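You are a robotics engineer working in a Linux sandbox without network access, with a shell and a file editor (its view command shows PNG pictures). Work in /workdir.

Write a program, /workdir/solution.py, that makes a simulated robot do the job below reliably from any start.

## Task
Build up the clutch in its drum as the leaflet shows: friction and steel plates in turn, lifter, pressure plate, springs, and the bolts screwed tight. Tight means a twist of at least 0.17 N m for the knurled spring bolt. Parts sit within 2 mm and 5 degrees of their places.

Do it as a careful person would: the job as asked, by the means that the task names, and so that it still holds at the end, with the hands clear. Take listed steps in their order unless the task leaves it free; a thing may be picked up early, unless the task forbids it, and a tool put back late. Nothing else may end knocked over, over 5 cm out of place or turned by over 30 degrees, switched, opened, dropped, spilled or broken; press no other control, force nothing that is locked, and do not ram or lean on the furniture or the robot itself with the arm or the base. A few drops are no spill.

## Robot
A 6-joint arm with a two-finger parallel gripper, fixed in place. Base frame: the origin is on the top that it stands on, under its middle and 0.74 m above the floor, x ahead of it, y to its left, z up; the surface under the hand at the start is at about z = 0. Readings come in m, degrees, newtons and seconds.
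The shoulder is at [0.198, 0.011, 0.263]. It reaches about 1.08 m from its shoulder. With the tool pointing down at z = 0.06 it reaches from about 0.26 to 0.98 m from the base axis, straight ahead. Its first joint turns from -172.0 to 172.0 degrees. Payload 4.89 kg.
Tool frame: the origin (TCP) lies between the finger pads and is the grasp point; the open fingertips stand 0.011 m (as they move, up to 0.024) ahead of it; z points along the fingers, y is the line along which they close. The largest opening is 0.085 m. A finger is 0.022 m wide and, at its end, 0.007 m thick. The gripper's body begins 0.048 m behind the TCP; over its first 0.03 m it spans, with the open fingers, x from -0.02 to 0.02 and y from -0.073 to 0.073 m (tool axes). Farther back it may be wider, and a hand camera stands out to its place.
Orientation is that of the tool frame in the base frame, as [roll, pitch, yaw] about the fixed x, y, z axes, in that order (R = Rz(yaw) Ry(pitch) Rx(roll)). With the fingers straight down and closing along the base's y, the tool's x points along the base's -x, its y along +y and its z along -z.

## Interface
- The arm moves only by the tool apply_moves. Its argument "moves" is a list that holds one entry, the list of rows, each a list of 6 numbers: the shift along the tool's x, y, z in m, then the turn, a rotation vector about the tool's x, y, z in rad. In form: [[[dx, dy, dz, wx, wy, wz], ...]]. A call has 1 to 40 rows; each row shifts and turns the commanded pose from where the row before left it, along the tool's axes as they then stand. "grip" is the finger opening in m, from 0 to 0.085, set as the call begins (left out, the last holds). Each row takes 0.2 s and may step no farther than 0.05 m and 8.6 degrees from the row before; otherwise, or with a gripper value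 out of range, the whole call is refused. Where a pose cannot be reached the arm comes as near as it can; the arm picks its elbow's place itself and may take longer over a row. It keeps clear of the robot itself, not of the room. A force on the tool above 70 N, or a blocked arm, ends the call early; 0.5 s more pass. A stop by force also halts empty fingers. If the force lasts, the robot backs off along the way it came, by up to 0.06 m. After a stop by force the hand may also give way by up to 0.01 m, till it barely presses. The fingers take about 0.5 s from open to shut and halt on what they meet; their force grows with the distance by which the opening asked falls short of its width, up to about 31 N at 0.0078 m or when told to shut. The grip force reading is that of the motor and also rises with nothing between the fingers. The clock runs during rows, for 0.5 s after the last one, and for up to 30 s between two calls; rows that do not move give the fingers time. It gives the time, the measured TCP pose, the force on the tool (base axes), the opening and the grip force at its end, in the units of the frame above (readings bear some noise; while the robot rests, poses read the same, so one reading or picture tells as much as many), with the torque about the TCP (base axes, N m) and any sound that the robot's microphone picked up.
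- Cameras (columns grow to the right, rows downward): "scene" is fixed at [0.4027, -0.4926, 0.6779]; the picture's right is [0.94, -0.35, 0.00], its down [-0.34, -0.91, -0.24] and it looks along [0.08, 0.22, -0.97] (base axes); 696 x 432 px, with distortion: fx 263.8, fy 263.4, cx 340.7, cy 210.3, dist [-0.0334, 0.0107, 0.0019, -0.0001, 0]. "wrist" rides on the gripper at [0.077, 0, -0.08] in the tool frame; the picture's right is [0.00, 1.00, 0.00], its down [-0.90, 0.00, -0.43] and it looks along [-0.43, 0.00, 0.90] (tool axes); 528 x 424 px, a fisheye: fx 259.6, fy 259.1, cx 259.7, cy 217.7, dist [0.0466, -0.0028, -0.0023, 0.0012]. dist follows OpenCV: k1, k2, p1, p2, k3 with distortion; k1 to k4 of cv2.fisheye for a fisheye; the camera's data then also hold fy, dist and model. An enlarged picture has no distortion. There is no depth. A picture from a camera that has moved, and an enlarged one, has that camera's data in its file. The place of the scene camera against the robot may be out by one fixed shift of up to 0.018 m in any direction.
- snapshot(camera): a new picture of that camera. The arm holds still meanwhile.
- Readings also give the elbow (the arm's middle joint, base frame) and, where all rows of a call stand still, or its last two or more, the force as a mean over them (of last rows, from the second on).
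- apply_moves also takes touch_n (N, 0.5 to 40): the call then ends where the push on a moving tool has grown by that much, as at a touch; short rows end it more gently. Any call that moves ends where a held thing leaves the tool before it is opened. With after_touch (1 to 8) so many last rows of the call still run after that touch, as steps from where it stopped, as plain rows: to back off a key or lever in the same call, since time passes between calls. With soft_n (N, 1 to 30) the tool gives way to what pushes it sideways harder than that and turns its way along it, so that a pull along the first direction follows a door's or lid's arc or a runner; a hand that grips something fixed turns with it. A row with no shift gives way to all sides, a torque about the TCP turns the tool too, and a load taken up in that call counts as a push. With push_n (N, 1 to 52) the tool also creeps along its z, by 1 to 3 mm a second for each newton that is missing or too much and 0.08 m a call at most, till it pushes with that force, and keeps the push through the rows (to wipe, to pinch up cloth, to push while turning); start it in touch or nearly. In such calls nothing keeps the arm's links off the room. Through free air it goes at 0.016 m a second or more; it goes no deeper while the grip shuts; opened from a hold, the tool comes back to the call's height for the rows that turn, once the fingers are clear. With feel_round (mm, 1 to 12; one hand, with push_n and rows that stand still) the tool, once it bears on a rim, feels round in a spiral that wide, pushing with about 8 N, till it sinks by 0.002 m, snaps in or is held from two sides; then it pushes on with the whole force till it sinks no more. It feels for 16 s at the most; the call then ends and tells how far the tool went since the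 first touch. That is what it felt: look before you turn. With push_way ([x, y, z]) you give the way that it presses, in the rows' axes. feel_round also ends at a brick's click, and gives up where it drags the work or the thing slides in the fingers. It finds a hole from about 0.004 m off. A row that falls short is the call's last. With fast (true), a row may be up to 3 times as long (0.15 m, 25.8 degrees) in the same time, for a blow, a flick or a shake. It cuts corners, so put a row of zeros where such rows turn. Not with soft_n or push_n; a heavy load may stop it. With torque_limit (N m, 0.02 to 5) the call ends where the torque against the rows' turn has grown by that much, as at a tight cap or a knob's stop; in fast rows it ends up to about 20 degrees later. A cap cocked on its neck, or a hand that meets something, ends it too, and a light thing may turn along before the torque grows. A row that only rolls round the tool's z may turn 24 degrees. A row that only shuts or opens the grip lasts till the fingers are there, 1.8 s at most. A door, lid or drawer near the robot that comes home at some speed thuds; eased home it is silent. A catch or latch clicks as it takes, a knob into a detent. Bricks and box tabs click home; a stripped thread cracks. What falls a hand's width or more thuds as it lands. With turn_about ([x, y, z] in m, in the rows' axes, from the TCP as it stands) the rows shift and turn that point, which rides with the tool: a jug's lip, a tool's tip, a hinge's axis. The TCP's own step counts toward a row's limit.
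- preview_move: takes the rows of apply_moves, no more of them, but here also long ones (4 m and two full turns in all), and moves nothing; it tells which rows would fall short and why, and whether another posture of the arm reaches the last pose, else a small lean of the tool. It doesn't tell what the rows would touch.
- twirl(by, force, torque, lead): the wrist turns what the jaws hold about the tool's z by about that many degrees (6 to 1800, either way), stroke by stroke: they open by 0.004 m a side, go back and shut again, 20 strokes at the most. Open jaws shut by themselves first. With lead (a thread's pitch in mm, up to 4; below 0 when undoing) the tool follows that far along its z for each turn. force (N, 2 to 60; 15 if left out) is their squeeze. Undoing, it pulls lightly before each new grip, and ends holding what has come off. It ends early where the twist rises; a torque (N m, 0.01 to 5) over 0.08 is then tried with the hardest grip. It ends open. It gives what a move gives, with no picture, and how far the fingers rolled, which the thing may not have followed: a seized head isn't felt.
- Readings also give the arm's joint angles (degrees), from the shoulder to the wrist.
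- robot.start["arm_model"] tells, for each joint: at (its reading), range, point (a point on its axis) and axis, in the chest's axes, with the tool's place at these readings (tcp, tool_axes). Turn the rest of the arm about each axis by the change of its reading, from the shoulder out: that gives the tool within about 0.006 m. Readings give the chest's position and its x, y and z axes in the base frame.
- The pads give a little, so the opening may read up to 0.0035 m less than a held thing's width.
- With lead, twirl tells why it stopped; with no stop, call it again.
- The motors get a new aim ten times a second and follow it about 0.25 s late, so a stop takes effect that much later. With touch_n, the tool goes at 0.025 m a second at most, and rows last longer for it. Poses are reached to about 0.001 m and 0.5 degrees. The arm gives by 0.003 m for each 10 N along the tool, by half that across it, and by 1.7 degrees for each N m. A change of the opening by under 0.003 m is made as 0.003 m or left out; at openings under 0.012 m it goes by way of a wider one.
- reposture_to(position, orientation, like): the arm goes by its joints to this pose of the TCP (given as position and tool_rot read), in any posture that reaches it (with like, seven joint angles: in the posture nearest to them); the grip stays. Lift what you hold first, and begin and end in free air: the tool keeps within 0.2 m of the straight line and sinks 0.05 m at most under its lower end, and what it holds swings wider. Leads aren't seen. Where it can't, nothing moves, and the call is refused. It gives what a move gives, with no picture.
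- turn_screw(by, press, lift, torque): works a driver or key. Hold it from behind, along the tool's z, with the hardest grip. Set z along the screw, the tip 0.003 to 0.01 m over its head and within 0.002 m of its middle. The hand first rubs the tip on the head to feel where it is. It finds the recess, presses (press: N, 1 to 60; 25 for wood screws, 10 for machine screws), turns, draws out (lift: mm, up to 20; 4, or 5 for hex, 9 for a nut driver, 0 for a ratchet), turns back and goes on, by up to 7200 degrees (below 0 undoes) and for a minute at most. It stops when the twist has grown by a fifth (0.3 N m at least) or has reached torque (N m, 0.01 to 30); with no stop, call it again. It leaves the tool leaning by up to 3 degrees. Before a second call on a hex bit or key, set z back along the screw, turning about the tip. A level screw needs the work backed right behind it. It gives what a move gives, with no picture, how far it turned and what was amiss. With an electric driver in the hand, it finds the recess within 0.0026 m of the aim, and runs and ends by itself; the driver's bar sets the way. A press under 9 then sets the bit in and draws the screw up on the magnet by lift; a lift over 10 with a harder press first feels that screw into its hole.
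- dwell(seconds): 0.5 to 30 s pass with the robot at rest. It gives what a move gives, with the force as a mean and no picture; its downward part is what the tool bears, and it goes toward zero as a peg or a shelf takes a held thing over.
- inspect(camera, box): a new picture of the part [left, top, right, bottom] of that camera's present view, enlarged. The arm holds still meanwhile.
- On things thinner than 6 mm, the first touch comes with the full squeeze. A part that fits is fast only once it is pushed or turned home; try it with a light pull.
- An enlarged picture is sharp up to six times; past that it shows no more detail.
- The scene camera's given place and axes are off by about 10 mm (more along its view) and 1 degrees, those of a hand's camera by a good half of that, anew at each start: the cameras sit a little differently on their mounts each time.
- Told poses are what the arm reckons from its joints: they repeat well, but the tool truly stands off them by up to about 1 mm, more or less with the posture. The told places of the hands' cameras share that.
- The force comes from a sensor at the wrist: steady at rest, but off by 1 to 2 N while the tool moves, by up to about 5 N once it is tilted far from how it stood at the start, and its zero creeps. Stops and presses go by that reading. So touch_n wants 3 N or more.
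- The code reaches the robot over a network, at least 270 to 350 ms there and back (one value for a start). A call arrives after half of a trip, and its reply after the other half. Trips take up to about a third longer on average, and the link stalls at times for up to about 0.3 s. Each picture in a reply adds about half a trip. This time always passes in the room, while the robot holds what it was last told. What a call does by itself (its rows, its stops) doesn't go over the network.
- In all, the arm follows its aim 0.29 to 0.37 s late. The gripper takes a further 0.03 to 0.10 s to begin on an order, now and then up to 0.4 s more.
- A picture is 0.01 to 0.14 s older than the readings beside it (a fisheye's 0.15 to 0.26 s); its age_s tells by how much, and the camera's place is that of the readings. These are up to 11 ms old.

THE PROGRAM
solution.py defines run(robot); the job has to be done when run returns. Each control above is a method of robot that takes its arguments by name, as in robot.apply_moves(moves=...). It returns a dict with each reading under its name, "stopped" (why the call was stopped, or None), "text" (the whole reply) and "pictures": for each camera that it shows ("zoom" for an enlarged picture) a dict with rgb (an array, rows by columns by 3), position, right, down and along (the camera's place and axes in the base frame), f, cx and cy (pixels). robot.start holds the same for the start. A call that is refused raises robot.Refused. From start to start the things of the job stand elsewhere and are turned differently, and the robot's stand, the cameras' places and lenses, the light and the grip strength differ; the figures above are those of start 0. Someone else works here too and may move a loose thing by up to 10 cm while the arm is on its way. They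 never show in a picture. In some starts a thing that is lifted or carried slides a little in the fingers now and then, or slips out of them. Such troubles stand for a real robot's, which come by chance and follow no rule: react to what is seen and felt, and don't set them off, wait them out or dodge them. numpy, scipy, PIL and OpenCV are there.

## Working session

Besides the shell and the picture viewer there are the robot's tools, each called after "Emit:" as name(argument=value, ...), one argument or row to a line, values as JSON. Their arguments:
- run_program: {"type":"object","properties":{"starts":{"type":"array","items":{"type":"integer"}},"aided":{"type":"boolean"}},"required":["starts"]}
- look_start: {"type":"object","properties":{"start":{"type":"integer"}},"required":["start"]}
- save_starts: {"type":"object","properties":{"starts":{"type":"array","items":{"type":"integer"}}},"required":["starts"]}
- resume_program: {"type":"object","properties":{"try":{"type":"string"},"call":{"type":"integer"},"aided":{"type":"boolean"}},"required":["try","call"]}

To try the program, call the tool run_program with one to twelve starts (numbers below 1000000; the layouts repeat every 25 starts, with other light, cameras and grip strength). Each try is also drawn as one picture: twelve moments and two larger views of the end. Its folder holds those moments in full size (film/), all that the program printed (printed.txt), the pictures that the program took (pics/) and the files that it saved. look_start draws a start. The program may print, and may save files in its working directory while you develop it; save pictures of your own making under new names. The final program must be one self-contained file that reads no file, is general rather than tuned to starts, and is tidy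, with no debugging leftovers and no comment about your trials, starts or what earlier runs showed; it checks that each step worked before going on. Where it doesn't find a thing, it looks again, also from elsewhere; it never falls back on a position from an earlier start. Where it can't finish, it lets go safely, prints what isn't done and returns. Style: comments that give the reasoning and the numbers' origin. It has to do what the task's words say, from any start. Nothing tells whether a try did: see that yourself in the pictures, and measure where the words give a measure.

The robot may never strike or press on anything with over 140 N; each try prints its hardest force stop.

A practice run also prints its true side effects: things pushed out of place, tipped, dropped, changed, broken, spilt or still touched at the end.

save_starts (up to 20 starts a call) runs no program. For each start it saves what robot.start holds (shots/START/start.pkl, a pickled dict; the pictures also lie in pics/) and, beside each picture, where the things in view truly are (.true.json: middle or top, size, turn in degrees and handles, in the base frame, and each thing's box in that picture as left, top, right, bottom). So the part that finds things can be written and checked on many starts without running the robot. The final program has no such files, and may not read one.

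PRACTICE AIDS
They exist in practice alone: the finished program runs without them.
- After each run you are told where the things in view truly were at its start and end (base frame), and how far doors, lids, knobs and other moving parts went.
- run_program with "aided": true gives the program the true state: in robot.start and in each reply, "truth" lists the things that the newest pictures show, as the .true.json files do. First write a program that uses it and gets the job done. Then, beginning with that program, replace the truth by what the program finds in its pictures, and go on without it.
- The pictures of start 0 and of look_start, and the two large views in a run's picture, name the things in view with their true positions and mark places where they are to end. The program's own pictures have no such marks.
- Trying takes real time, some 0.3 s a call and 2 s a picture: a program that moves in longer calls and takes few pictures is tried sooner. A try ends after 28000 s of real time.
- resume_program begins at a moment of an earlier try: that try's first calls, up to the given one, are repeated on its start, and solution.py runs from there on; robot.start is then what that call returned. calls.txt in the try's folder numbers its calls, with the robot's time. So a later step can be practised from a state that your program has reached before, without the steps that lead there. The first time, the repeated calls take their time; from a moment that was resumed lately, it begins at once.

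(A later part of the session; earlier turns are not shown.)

```bash
cd /workdir; export OMP_NUM_THREADS=1; (python dev/mock.py 0 16 5 runs/030_start9 > /tmp/m0 2>&1 &); python /tmp/sp.py; python dev/mock.py 23 runs/030_start8 | cut -c1-420; sleep 45; cut -c1-420 /tmp/m0
```

```text
62 [[ 0.47 -1.87 -1.94 -1.32  0.48]
 [ 0.54 -1.59 -1.21 -0.6   0.8 ]
 [ 0.68  0.06  0.04  0.23  2.53]
 [ 0.79  1.69  1.34  0.92  5.43]
 [ 0.84  2.27  1.63  1.69  6.2 ]]
36 [[0. 0. 0. 0. 0.]
 [0. 0. 0. 0. 0.]
 [0. 0. 0. 0. 0.]
 [0. 0. 0. 0. 0.]
 [0. 0. 0. 0. 0.]
 [0. 0. 0. 0. 0.]
 [0. 0. 0. 0. 0.]
 [0. 0. 0. 0. 0.]]
5.613396040246264 8.55657561244937
23 undone 3 t 842 flips 0 cpu 39 MB 130 *ste(955 -243 15 t0) 1.7 w13 6/6 | *ste(921 -408 15 t0) 1.6 w13 0/0 | *lif(351 -514 10 t110) 1.7 w21 0/0 | lif(610 -91 10 t110) 2.7 w21 60/50 | *bol(286 -41 12 t90) 1.0 w24 40/40 | *bol(499 -242 22 t90) 1.4 w24 0/0
runs/030_start8 undone 3 t 814 flips 4 cpu 71 MB 179 *lif(326 174 10 t110) 1.6 w21 20/20 | lif(70 372 10 t110) 2.9 w21 60/50 | *spr(376 292 19 t89) 3.3 w30 1/15 | *bol(200 378 12 t90) 0.7 w24 10/10
Traceback (most recent call last):
  File "/workdir/dev/mock.py", line 81, in <module>
    try: J.work(); J.stand_clear()
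         ~~~~~~^^
  File "<string>", line 1811, in work
  File "<string>", line 1831, in step
  File "<string>", line 2125, in tighten
NameError: name 'home' is not defined
0 undone 3 t 795 flips 2 cpu 52 MB 151 *ste(935 -319 15 t0) 1.5 w13 0/0 | *lif(544 -401 10 t110) 1.2 w12 0/0 | lif(600 -44 10 t110) 2.7 w21 60/50 | *spr(55 -248 8 t90) 2.9 w16 50/50 | bol(396 -181 12 t90) 3.1 w24 33/60
Traceback (most recent call last):
  File "/workdir/dev/mock.py", line 81, in <module>
    try: J.work(); J.stand_clear()
         ~~~~~~^^
  File "<string>", line 1811, in work
  File "<string>", line 1831, in step
  File "<string>", line 2125, in tighten
NameError: name 'home' is not defined
16 undone 3 t 792 flips 2 cpu 25 MB 151 *ste(994 -331 15 t0) 2.6 w13 14/14 | *ste(997 -163 15 t0) 2.0 w13 6/6 | *bol(194 -180 12 t90) 1.4 w24 20/20
Traceback (most recent call last):
  File "/workdir/dev/mock.py", line 81, in <module>
    try: J.work(); J.stand_clear()
         ~~~~~~^^
  File "<string>", line 1811, in work
  File "<string>", line 1831, in step
  File "<string>", line 2125, in tighten
NameError: name 'home' is not defined
5 undone 3 t 753 flips 0 cpu 32 MB 151 *lif(417 396 10 t110) 2.1 w8 10/10 | lif(40 579 10 t110) 2.6 w21 60/50 | *bol(105 136 12 t90) 3.6 w24 61/60
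Traceback (most recent call last):
  File "/workdir/dev/mock.py", line 81, in <module>
    try: J.work(); J.stand_clear()
         ~~~~~~^^
  File "<string>", line 1811, in work
  File "<string>", line 1831, in step
  File "<string>", line 2125, in tighten
NameError: name 'home' is not defined
runs/030_start9 undone 3 t 731 flips 0 cpu 20 MB 172 *ste(772 620 15 t0) 2.2 w13 6/6 | *ste(903 514 15 t0) 2.1 w13 10/10Traceback (most recent call last):
  File "/workdir/dev/mock.py", line 81, in <module>
    try: J.work(); J.stand_clear()
         ~~~~~~^^
  File "<string>", line 1811, in work
  File "<string>", line 1831, in step
  File "<string>", line 2125, in tighten
NameError: name 'home' is not defined
Traceback (most recent call last):
  File "/workdir/dev/mock.py", line 81, in <module>
    try: J.work(); J.stand_clear()
         ~~~~~~^^
  File "<string>", line 1811, in work
  File "<string>", line 1831, in step
  File "<string>", line 2125, in tighten
NameError: name 'home' is not defined
```

```bash
cd /workdir; ls; wc -l src/*; cat build.sh; cat dev/log.py; cat dev/sub.py
```

```text
build.sh
dev
grid.py
mont.py
pics
runs
shots
solution.py
src
start0
tab.py
   122 src/00_head.py
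   255 src/10_body.py
   195 src/20_arm.py
   253 src/30_view.py
   231 src/40_fit.py
   196 src/50_things.py
   207 src/60_plan.py
   285 src/70_bench.py
   433 src/80_job.py
  2177 total
#!/bin/sh
cd /workdir; cat src/*.py $1 > solution.py && python -m pyflakes solution.py 2>/dev/null; python -c "import runpy; runpy.run_path('/workdir/solution.py')"; rm -f log.txt


# ---- practice-only logging
import pickle, time, traceback
np.set_printoptions(suppress=True, linewidth=200, legacy='1.25')
LOG, TR, LAST = [], [], {}
LF = open('log.txt', 'w')
def say(*a):
    print(round(LAST.get('t', 0)), f"c{LAST.get('n', 0)} p{len(LOG) - 1}", *a, file=LF, flush=True)
_print = print
def print(*a, **k):
    _print(*a, **k)
    if 'file' not in k: say('PRINT', *a)
def P(T):
    return None if T is None else f"({T[0,3]/MM:.1f} {T[1,3]/MM:.1f} {T[2,3]/MM:.1f} y{yaw_of(T)/DEG:.0f} t{tilt_of(T)/DEG:.0f})"
def show(v):
    if isinstance(v, np.ndarray): return P(v) if v.shape == (4, 4) else str((v / MM).round(1)) if v.shape == (3,) else f'arr{v.shape}'
    if isinstance(v, Part): return v.kind.name + P(v.pose) + truth_err(v.kind, v.pose)
    if isinstance(v, Kind): return v.name
    if isinstance(v, Move): return f"Move({v.cost:.1f} w{v.grip.width/MM:.0f} g{v.grip.cost:.1f} {show(v.pick)} {show(v.place)})"
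    if isinstance(v, Reach): return f"<{v.cost:.1f} lean{180-tilt_of(v.tool)/DEG:.0f} cam{v.tool[2,0]:+.1f} s{v.side} way{v.way[2]:.1f}>"
    if isinstance(v, (list, tuple)): return '[' + ','.join(map(show, v[:4])) + ']' if len(v) < 6 else f'[{len(v)}]'
    if isinstance(v, (float, np.floating)): return f'{v:.4g}'
    if isinstance(v, (bool, np.bool_, int, str, type(None))): return str(v)
    return type(v).__name__
def truth_err(kind, pose):
    key = {'spring': 'clutch spring'}.get(kind.name, kind.name)
    c = carry(pose, [0, 0, {'bolt': -0.0105, 'lifter': 0.001}.get(kind.name, 0)])
    T = [t for t in TR if key in t['name']]
    if not T: return ''
    t = min(T, key=lambda t: np.linalg.norm(t['centre'] - c))
    return f"{{err {((c - t['centre']) / MM).round(1)} y{t['yaw']:.0f} t{t['tilt']}}}"
def trace(cls, *names, before=False):
    for name in names:
        if not hasattr(cls, name): continue
        def make(f, name):
            def g(self, *a, **k):
                if before: say('>', name, *map(show, a))
                try: r = f(self, *a, **k)
                except Exception as e:
                    say('!', name, type(e).__name__, str(e)[:150]); raise
                if not before or r is not None: say(' ', name, *([] if before else map(show, a)), '->', show(r))
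                return r
            return g
        setattr(cls, name, make(getattr(cls, name), name))
class Spy:
    def __init__(self, robot): self.r = robot; self.start = robot.start; self.Refused = robot.Refused
    def __getattr__(self, name):
        def call(**k):
            r = getattr(self.r, name)(**k); LAST['n'] = LAST.get('n', 0) + 1
            if 't' in r: LAST['t'] = r['t']
            if LAST.get('t', 0) > LAST.get('cap', 2500): raise SystemError('time cap')
            if name == 'inspect':
                TR[:] = r.get('truth') or []
                p = dict(r['pictures']['zoom']); p['rgb'] = cv2.imencode('.png', np.asarray(p['rgb'], np.uint8))[1]
                a = LAST['arm']; LOG.append(dict(pic=p, tool=a.pose.copy(), gap=a.gap, truth=list(TR), q=a.q, n=LAST['n']))
            elif name != 'apply_moves' or r['stopped'] or 'touch_n' in k or len(k['moves'][0]) < 6 and 'grip' in k or 'out of reach' in r['text']:
                say('   .', name, {a: b for a, b in k.items() if a in ('grip', 'by')} or '', (np.array(r['position']) / MM).round(1), 'F', r['contact_force'], 'Tz', r['ft_torque'][2], 'gap', round(r['finger_gap'] / MM, 1), (r['stopped'] or '')[:50], [x for x in r if 'out of reach' in x] or '')
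            return r
        return call
_shoot, _arm_init, _bench_init = Camera.shoot, Arm.__init__, Bench.__init__
def shoot(self, target, radius):
    v = _shoot(self, target, radius); b = LAST['bench']
    LOG[-1].update(target=np.array(target), radius=radius, fix=self.fix, by=[f.name for f in traceback.extract_stack() if f.name not in ('g',)][-4:-1], parts=[(p.kind.name, p.pose, p in b.fitted) for p in b.loose + b.fitted])
    return v
def arm_init(self, robot): _arm_init(self, robot); LAST['arm'] = self
def bench_init(self, *a): _bench_init(self, *a); LAST['bench'] = self
Camera.shoot, Arm.__init__, Bench.__init__ = shoot, arm_init, bench_init
trace(Bench, 'examine')
trace(Bench, 'find_drum', 'gather', 'find_again', 'search', before=True)
if 'Job' in globals():
    trace(Job, 'take', 'put', 'tighten', 'set_down', 'back_down', 'stand_clear', 'coax', before=True)
    trace(Job, 'plan', 'twist')
    _run = run
else:
    def _run(robot):
        arm = Arm(robot); Bench(arm, Camera(arm)).survey()
_insert = Job.insert
def insert(self, reach, seat):
    # injection for testing coax: only where INJECT lists this drum place
    if seat.kind is STEEL and seat.tries <= 2 and seat is self.seats[1] and any(np.linalg.norm(seat.pose[:2, 3] - xy) < 0.005 for xy in INJECT):
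        reach = reach._replace(tool=shift(0.001) @ reach.tool @ turn(z=14 * DEG)); say('INJECT')
    return _insert(self, reach, seat)
Job.insert = insert
INJECT = [(0.608, 0.240)]
def run(robot):
    t0 = time.process_time()
    try: _run(Spy(robot))
    except BaseException: traceback.print_exc(); traceback.print_exc(file=LF)
    b = LAST['bench']
    print('calls', LAST['n'], 'pics', len(LOG), 't', LAST['t'], 'cpu', round(time.process_time() - t0), 'missing', [k.name for k in KINDS if b.missing(k)], 'fixtures', len(b.fixtures))
    pickle.dump(dict(L=LOG, drum=b.drum, leaflet=b.leaflet, fixtures={LOW_FIXTURES.index(f): p for f, p in b.fixtures.items()}, fix=b.camera.fix, parts=[(p.kind.name, p.pose, p in b.fitted) for p in b.loose + b.fitted]), open('L.pkl', 'wb'))
def sub(path, old, new, count=1):
    import glob
    path = glob.glob(f'/workdir/src/{path}*')[0] if '/' not in path else path
    s = open(path).read()
    assert s.count(old) >= 1, (path, old)
    open(path, 'w').write(s.replace(old, new, count))
def cut(path, first, last, new):
    """replace from `first` up to (not including) `last` (None = end)"""
    import glob
    path = glob.glob(f'/workdir/src/{path}*')[0] if '/' not in path else path
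    s = open(path).read()
    a = s.index(first); b = len(s) if last is None else s.index(last, a + 1)
    open(path, 'w').write(s[:a] + new + s[b:])
```

```bash
cd /workdir; cat src/80_job.py
```

```text
# ------------------------------------------------------------------------------------- the job

# A bolt's head stands this high once the thread is run down; the thread is M6, of 1 mm pitch.
BOLT_HOME = 82.1 * MM
# 0.17 N m is asked for; a reading may be off by 0.01 N m.
TIGHT = 0.18
# Spread fingers come forward by up to this much as they close.
SPREAD_RISE = 3.5 * MM
# The fingertips reach 3 mm below the middle of a bolt's head, which keeps them above the boss.
HEAD_GRIP = pinch(FINGERS_DOWN, 24, 3, 0)
# Open fingertips 3 mm over two teeth of a steel plate.
PRESS_GRIP = pinch(FINGERS_DOWN, 85, -4, 0, play=0)
# Where a part that has missed its way in is tried next: mm along the pads, where it may have slid,
# mm across them, and degrees.
PECKS = [(0, 0, 0), (0, 0, 4), (0, 0, -4), (1.5, 0, 0), (-1.5, 0, 0), (0, 1.4, 0), (0, -1.4, 0), (3, 0, 0), (-3, 0, 0),
         (1.8, 1.6, 0), (-1.8, -1.6, 0), (1.8, -1.6, 0), (-1.8, 1.6, 0), (4.5, 0, 0), (-4.5, 0, 0)]


class Seat:
    """Where a part belongs. At the height mouth it meets the rim of what it goes into, if it misses;
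    from the height drop down it is guided well enough to be let go. Heights are in mm over the bench."""

    def __init__(self, kind, foot, height, mouth, drop):
        self.kind, self.pose = kind, foot @ shift(z=height * MM)
        self.mouth, self.drop = foot[2, 3] + mouth * MM, foot[2, 3] + drop * MM
        self.part, self.tight = None, False
        self.tries = self.twists = 0


def leaflet_steps(drum):
    """The seats in the leaflet's order."""
    return ([Seat(FRICTION, drum, 42, 73.5, 66.5), Seat(STEEL, drum, 45, 73, 65), Seat(FRICTION, drum, 47.2, 73.5, 66.5),
             Seat(STEEL, drum, 50, 73, 65), Seat(FRICTION, drum, 52.5, 73.5, 66.5),
             Seat(LIFTER, drum, 53.8, 64.2, 59), Seat(PRESSURE, drum, 61, 80.4, 63)]
            + [Seat(SPRING, drum @ post, 61.5, 78.4, 71) for post in POSTS]
            + [Seat(BOLT, drum @ post, 88.5, 103.5, 88.5) for post in POSTS])


def at_height(pose, height):
    return shift(z=height - pose[2, 3]) @ pose


class Job:
    """held is the part in the fingers, grip the grip on it as last seen, and way_out the pose in
    free air to go back to while the fingers are down among things."""

    def __init__(self, robot):
        self.robot = robot
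        self.arm = Arm(robot)
        self.camera = Camera(self.arm)
        self.bench = Bench(self.arm, self.camera)
        self.held = self.grip = self.way_out = None
        self.seats, self.strays = [], []
        self.reviewed = True

    def empty_seats(self):
        return [seat for seat in self.seats if seat.part not in self.bench.fitted]

    def work(self):
        """Always does the first thing that is not done yet, clearing up after each mishap."""
        self.bench.survey()
        self.seats = leaflet_steps(self.bench.drum)
        for _ in range(25):
            try:
                while self.step():
                    pass
                return
            except (Trouble, self.robot.Refused) as trouble:
                print(f"Setback: {trouble}.")
                if isinstance(trouble, Slipped) and self.held:
                    self.lose(self.held)

    def step(self):
        """Does one more thing; tells whether there was one left that is worth a try."""
        self.recover()
        for seat in self.empty_seats()[:1]:
            seat.tries += 1
            if seat.tries <= 10:
                self.fill(seat)
            return seat.tries <= 10
        # All three bolts are started before any is tightened.
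        for seat in self.seats:
            if seat.kind is BOLT and not seat.tight and seat.twists < 3:
                seat.twists += 1
                self.tighten(seat)
                return True
        return False

    def lose(self, part):
        """Notes that a part has to be looked for again, beginning where it last was."""
        if part is self.held:
            part.pose, self.held = self.in_hand(), None
        for parts in (self.bench.loose, self.bench.fitted):
            parts[:] = [other for other in parts if other is not part]
        self.strays.append(part)

    def recover(self):
        """Gets back to an empty hand in free air, with every part accounted for."""
        self.back_out()
        if self.held:
            self.set_down()
        while self.strays or not self.reviewed:
            if self.strays:
                part = self.strays.pop()
                height = min(part.centre[2], 0.075 if self.bench.in_drum(part) else 0.016)
                self.bench.find_again(part.kind, np.r_[part.centre[:2], height])
            else:
                amiss = self.bench.review()
                self.reviewed = not amiss
                for part in amiss:
                    print(f"Setback: a {part.kind.name} is not in its place.")
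                    self.lose(part)

    # ---- choosing what to do

    def site(self, part, pose, grips, **role):
        return Site(self.arm, part.kind, pose, grips, self.bench.solids(part), **role)

    def seat_site(self, part):
        seat = next(seat for seat in self.empty_seats() if seat.kind is part.kind)
        return self.site(part, at_height(seat.pose, seat.drop), part.kind.grips, seat=True)

    def plan(self, part):
        return plan_move(self.site(part, part.pose, part.kind.grips, taking=True), self.seat_site(part))

    def fill(self, seat):
        """Fits the handiest part for this seat, or does what makes that possible."""
        bench, kind = self.bench, seat.kind
        parts = [part for part in bench.loose if part.kind is kind]
        for part in parts:
            if kind.agrees(part.pose, seat.pose):
                return self.note_fitted(part, seat)
            if kind is STEEL and beside(part.pose, seat.pose) < 4 * MM and part.centre[2] < seat.drop:
                self.coax(part, seat)
                return self.note_fitted(part, seat)
        # Whatever else has fallen into the drum comes out first; so does a bolt, which may hide its spring.
        if any(self.lay_aside(part) for part in bench.loose if bench.in_drum(part) and (part not in parts or kind is BOLT)):
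            return None
        if not parts:
            # A spring that has slipped out of the fingers may have dropped into its cup.
            part = Part(kind, seat.pose)
            return self.note_fitted(part, seat) if kind is SPRING and bench.sits(part, bench.look_in()) else bench.search([kind])
        free = [part for part in parts if not bench.blocker(part)]
        plans = [(move, part) for part in free for move in [self.plan(part)] if move]
        move, part = min(plans, key=lambda plan: plan[0].cost, default=(None, None))
        if move is None:
            # A part that lies badly is laid somewhere better; else whatever is in its way is.
            neighbours = [other for other in bench.loose for part in parts if other is bench.blocker(part)
                          or other.kind.small and 0 < beside(other.pose, part.pose) < kind.size + 0.04]
            if not any(self.lay_aside(part) for part in free + neighbours):
                for part in parts:
                    self.lose(part)
                raise Trouble(f"no way to take hold of a {kind.name}")
        elif not self.lay_aside(part, move.cost - 0.7):
            self.take(part, move)
            self.put(at_height(seat.pose, seat.drop), seat)

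    def note_fitted(self, part, seat):
        """Counts the part as fitted, until the look that is now due says otherwise."""
        if part in self.bench.loose:
            self.bench.loose.remove(part)
        self.bench.fitted.append(part)
        part.pose, seat.part, seat.tight, self.reviewed = seat.pose, part, False, False

    def lay_aside(self, part, limit=np.inf):
        """Lays the part where it can be taken well, if both moves together cost less than the limit."""
        kind = part.kind
        if limit < 2:
            return False
        here, seat = self.site(part, part.pose, kind.all_grips, taking=True), self.seat_site(part)
        for poses in itertools.islice(self.bench.parking(part), 4):
            options = []
            for pose in poses:
                onward = plan_move(self.site(part, pose, kind.grips, taking=True), seat)
                move = onward and plan_move(here, self.site(part, pose, kind.all_grips))
                if move:
                    options.append((move.cost + onward.cost, move, pose))
            cost, move, pose = min(options, key=lambda option: option[0], default=(np.inf, None, None))
            if cost < limit:
                self.take(part, move)
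                self.put(pose)
                return True
        return False

    # ---- taking and putting

    def in_hand(self):
        return self.arm.pose @ inverse(self.grip.pose)

    def go_to(self, reach, gap=None):
        """Travels to the start of the straight way in."""
        load = None if self.held is None else place_spheres(inverse(self.grip.pose)[None], self.held.kind.spheres)[0]
        if not self.arm.travel(shift(*reach.way * RUN_IN) @ reach.tool, reach.side, self.bench.solids(), gap, load):
            raise Trouble("no free way for the arm")

    def go_in(self, reach, grip):
        """Feels its way in, and returns how far short it ended."""
        arm, near, end = self.arm, 9 * MM, SPREAD_RISE if grip.squeeze else 0
        self.way_out = arm.aim
        arm.settle(shift(*reach.way * RUN_IN) @ reach.tool, 0.7 * MM)
        if not arm.feel(reach.way * (near - RUN_IN), step=2.5 * MM):
            arm.settle(shift(*reach.way * near) @ reach.tool)
            arm.feel(reach.way * (end - near))
        return (arm.pose - reach.tool)[:3, 3] @ reach.way - end

    def back_out(self):
        if self.way_out is not None:
            # 15 N is far more than any part weighs, so that much means a snag.
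            if self.arm.feel((self.way_out - self.arm.aim)[:3, 3], 15, 4 * MM):
                if self.held:
                    self.let_go()
                raise Trouble("the hand snagged on its way out")
            self.way_out = None

    def let_go(self):
        self.lose(self.held)
        self.arm.rest(4, self.grip.release)

    def take(self, part, move):
        arm, grip, name = self.arm, move.grip, part.kind.name
        self.go_to(move.pick, grip.entry)
        if not self.bench.confirm(part):
            self.lose(part)
            raise Trouble(f"a {name} is not where it was seen")
        self.reviewed &= not self.bench.in_drum(part)
        if self.go_in(move.pick, grip) > 2.5 * MM:
            self.lose(part)
            raise Trouble(f"the fingers met something on the way to a {name}")
        rise = 0
        if grip.squeeze:
            arm.rest(4, grip.width - 1.5 * MM)
            arm.feel((move.pick.tool - arm.pose)[2, 3] * UP, step=0.7 * MM)
            rise = fingertip(grip.width) - fingertip(OPEN)
        # The fingers centre the part between them; along them it stays where it lay.
        miss = carry(inverse(move.pick.tool), arm.pose[:3, 3])
        self.held, self.grip = part, grip._replace(pose=grip.pose @ shift(miss[0], 0, miss[2] + rise))
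        self.bench.loose.remove(part)
        arm.rest(4, grip.squeeze)
        # Spread fingers give at their joints, so their gap tells nothing.
        if not grip.squeeze and not -4 * MM < arm.gap - grip.width < 2.5 * MM:
            self.let_go()
            raise Trouble(f"the fingers did not get hold of a {name}")
        self.back_out()
        self.check_hold()

    def check_hold(self):
        """Looks at the part in the fingers. It is taken to sit as it was gripped, unless it fits the
        picture clearly better slid or turned. One picture hardly tells how far off a small thing is,
        so that is left as it was."""
        kind = self.held.kind
        view = self.camera.shoot(self.in_hand()[:3, 3], kind.size + 0.015)
        hold = inverse(self.grip.pose)
        view.pose, view.hand, view.target = self.camera.mount, hand_blocks(np.eye(4), self.arm.gap), hold[:3, 3]
        sight = turn(y=np.arctan2(*(hold[:3, 3] - view.eye)[::2]))
        firm = fit(kind.shape, hold, [view], 1.5 * MM, (0.3, 0.1, 0.1, 0.5, 0.5, 0.5), frame=sight)
        starts = ([shift(*sight[:3, 0] * out * MM) @ hold for out in (0, 4, -4)]
                  + [hold @ turn(z=spin * DEG) for spin in (-14, -7, 7, 14) if kind is PRESSURE])
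        give = (4, 0.1, 0.15, 0.5, 4, 0.5) if kind.small else (4, 0.2, 2, 5, 5, 5)
        poses = [firm] + [fit(kind.shape, start, [view], 3 * MM, give, frame=sight) for start in starts]
        shares = [support(kind.shape, pose, [view], slack=0.6 * MM) - (0.15 if kind.small else 0.02) * (pose is not firm)
                  for pose in poses]
        say('    hold', np.round(shares, 2), ((poses[np.argmax(shares)] - hold)[:3, 3] / MM).round(1), (rotvec(poses[np.argmax(shares)] @ inverse(hold)) / DEG).round(), truth_err(kind, self.arm.pose @ hold), truth_err(kind, self.arm.pose @ poses[np.argmax(shares)]), P(self.arm.pose @ poses[np.argmax(shares)])); LOG[-1].update(hold=hold, kind=kind.name)
        if max(shares) < 0.3:
            self.back_down()
            raise Trouble(f"the {kind.name} is not seen in the fingers")
        self.grip = self.grip._replace(pose=inverse(poses[np.argmax(shares)]))

    def back_down(self):
        """Lowers whatever may be in the fingers till it touches or nearly does, and lets go."""
        arm = self.arm
        self.way_out = arm.aim
        drops = np.arange(0, 0.4, 2 * MM)
        poses = np.array([shift(z=-drop) @ arm.pose for drop in drops])
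        room = arm.room(poses, arm.kin.joints(poses, arm.side), self.grip.release, self.bench.solids())
        arm.feel(-UP * drops[max((room < 3 * MM).argmax() - 1, 0)], step=3 * MM)
        self.let_go()

    def reach_for(self, pose, seat=False):
        """How to bring the part to the pose, as it now sits in the fingers; None if that is not possible."""
        for more in np.arange(4) * MM:
            grip = self.grip._replace(berth=min(self.grip.berth, 0))
            reach = self.site(self.held, shift(z=more) @ pose, [grip], seat=seat).reach(0)
            if reach:
                return reach
        return None

    def put(self, pose, seat=None):
        """Brings the held part to the pose and lets go."""
        for arrived in (False, True):
            if arrived:
                self.check_hold()
            reach = self.reach_for(pose, bool(seat))
            if reach is None:
                raise Trouble(f"the {self.held.kind.name} has shifted too far in the fingers")
            self.go_to(reach)
        if seat:
            self.insert(reach, seat)
            self.note_fitted(self.held, seat)
            self.held = None
            self.arm.rest(4, self.grip.release)
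        else:
            self.go_in(reach, self.grip)
            self.let_go()
        self.back_out()

    def set_down(self):
        self.held.pose = self.in_hand()
        for poses in itertools.islice(self.bench.parking(self.held), 3):
            options = [(reach.cost, pose) for pose in poses for reach in [self.reach_for(pose)] if reach]
            if options:
                return self.put(min(options, key=lambda option: option[0])[1])
        return self.back_down()

    def insert(self, reach, seat):
        """Lowers the part into its seat, as deep as the fingers have room. Where it lands on a rim
        instead, it is lifted a little and tried again close by."""
        arm = self.arm
        self.way_out, self.reviewed = arm.aim, False
        upright = reach.tool @ inverse(self.grip.pose)
        across = unit(reach.tool[:3, 1] * [1, 1, 0])
        heights = np.arange(upright[2, 3], seat.pose[2, 3] - 2.5 * MM, -0.5 * MM)
        tools = np.array([at_height(upright, height) @ self.grip.pose for height in heights])
        room = arm.room(tools, arm.kin.joints(tools, arm.side), self.grip.release, self.bench.solids())
        lowest = heights[np.cumprod(room[1:] > 1.5 * MM).sum()]
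        above = seat.mouth + 5 * MM
        arm.line(at_height(upright, above) @ self.grip.pose, 5 * MM)
        for x, y, spin in (peck for peck in PECKS if not (seat.kind.small and peck[2])):
            aside = shift(*(x * np.cross(across, UP) + y * across) * MM)
            arm.settle(aside @ at_height(upright, above) @ turn(z=spin * DEG) @ self.grip.pose)
            # A part that rubs on its way in stops the move too; it goes on under a firmer push.
            for force in (4, 7, 7, 7):
                before = self.in_hand()[2, 3]
                met = arm.feel((lowest - before) * UP, force)
                if not met or self.in_hand()[2, 3] < seat.drop + 1.5 * MM:
                    return
                if self.in_hand()[2, 3] > before - 0.7 * MM:
                    break
            above = self.in_hand()[2, 3] + 4 * MM
            if arm.feel(4 * MM * UP, 5) and seat.kind is BOLT:
                return  # It resists a pull, so its thread has caught.
        raise Trouble(f"the {seat.kind.name} does not go in")

    def approach(self, part, grip):
        """Brings the empty fingers straight down to a part in the drum."""
        reach = self.site(part, level(part.pose), [grip], seat=True).reach(0)
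        if reach is None:
            raise Trouble(f"the hand does not get at the {part.kind.name}")
        self.go_to(reach, grip.entry)
        self.reviewed = False
        return reach, self.go_in(reach, grip)

    def coax(self, plate, seat):
        """A steel plate that lies on top of the hub's splines leaves no room for a grip. Two
        fingertips press on it and steer it round till it drops."""
        arm = self.arm
        self.approach(plate, PRESS_GRIP)
        arm.feel(-6 * MM * UP)
        home = shift(*(seat.pose - plate.pose)[:2, 3]) @ arm.aim
        amiss = wrap(yaw_of(plate.pose) - yaw_of(seat.pose), 45 * DEG)
        # The plate follows the fingertips only about half of the way.
        stops = [arm.aim] + [home @ turn(z=spin) for spin in (amiss, 3 * amiss + 5 * DEG, 3 * amiss - 10 * DEG, amiss)]
        arm.follow([arm.aim] * 5 + [pose for a, b in zip(stops, stops[1:]) for pose in straight(a, b, MM, 1.5 * DEG)],
                   push_n=8)

    # ---- the bolts

    def tighten(self, seat):
        """Runs a bolt down by its knurled head, from straight above, and tightens it."""
        arm, bolt = self.arm, seat.part
        reach, short = self.approach(bolt, HEAD_GRIP)
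        if short > 3 * MM:
            raise Trouble("the fingers met something on the way to a bolt's head")
        roll = arm.q[5]
        # It takes six turns; the rest is for a thread that is slow to catch.
        for turns in (3, 2, 2, 1, 1):
            arm.note(self.robot.twirl(by=360 * turns, force=15, torque=TIGHT, lead=1))
            say('      twirl', arm.reply["fingers rolled"], arm.reply["strokes"], round((arm.q[5] - roll) / DEG), arm.reply["stopped"])
            stiff = arm.reply["stopped"]
            bolt.pose = at_height(bolt.pose, max(bolt.centre[2] - arm.reply["fingers rolled"] / 360 * MM, home))
            arm.roll_to(roll, HEAD_GRIP.entry)
            arm.settle(at_height(reach.tool, (bolt.pose @ HEAD_GRIP.pose)[2, 3]), 0.8 * MM)
            if stiff and self.twist():
                bolt.pose, seat.tight = at_height(bolt.pose, home), True
                return
        raise Trouble("a bolt does not get tight")

    def twist(self):
        """Turns the bolt on with the hardest grip till the pads slip, as twirl stops at the first peak
        of the torque. Tells whether the bolt has twice stood the twist asked for with the hand at rest;
        it takes several readings, for the hand often eases off as it halts."""
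        arm, borne = self.arm, []
        for strokes in ([240], [20] * 12):
            arm.roll_to(min(arm.q[5], arm.kin.limits[5, 1] - sum(strokes) * DEG))
            idle = arm.reply["ft_torque"][2]
            arm.rest(4, 0)
            for stroke in strokes:
                arm.follow([arm.aim @ turn(z=angle * DEG) for angle in (*range(18, stroke, 20), stroke)])
                borne.append(arm.reply["ft_torque"][2] - idle)
                tight = len(borne) > 3 and sorted(borne)[-2] >= TIGHT
                if tight:
                    break
            say('      tw', np.round(borne, 2), arm.force, arm.reply['finger_force'])
            arm.rest(4, HEAD_GRIP.entry)
        return tight

    # ---- the end

    def stand_clear(self):
        """Ends with an empty hand, well above the bench."""
        for step in (self.back_out, self.back_out, lambda: self.held and self.set_down(),
                     lambda: self.held and self.back_down(), self.back_out):
            with suppress(Trouble, self.robot.Refused):
                step()
        with suppress(Trouble, self.robot.Refused):
            if self.seats:
                self.camera.go_see(self.bench.drum[:3, 3], 0.34, self.bench.solids())

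    def undone(self):
        todo = ([f"fitting a {seat.kind.name}" for seat in self.empty_seats()]
                + ["tightening a bolt" for seat in self.seats if seat.kind is BOLT and not seat.tight])
        return todo if self.seats else ["all of the clutch"]


def run(robot):
    job = Job(robot)
    try:
        job.work()
    except (Trouble, robot.Refused) as trouble:
        print(f"Stopped: {trouble}.")
    job.stand_clear()
    print(f"Not done: {', '.join(job.undone())}." if job.undone() else "The clutch is built up and its bolts are tight.")
```

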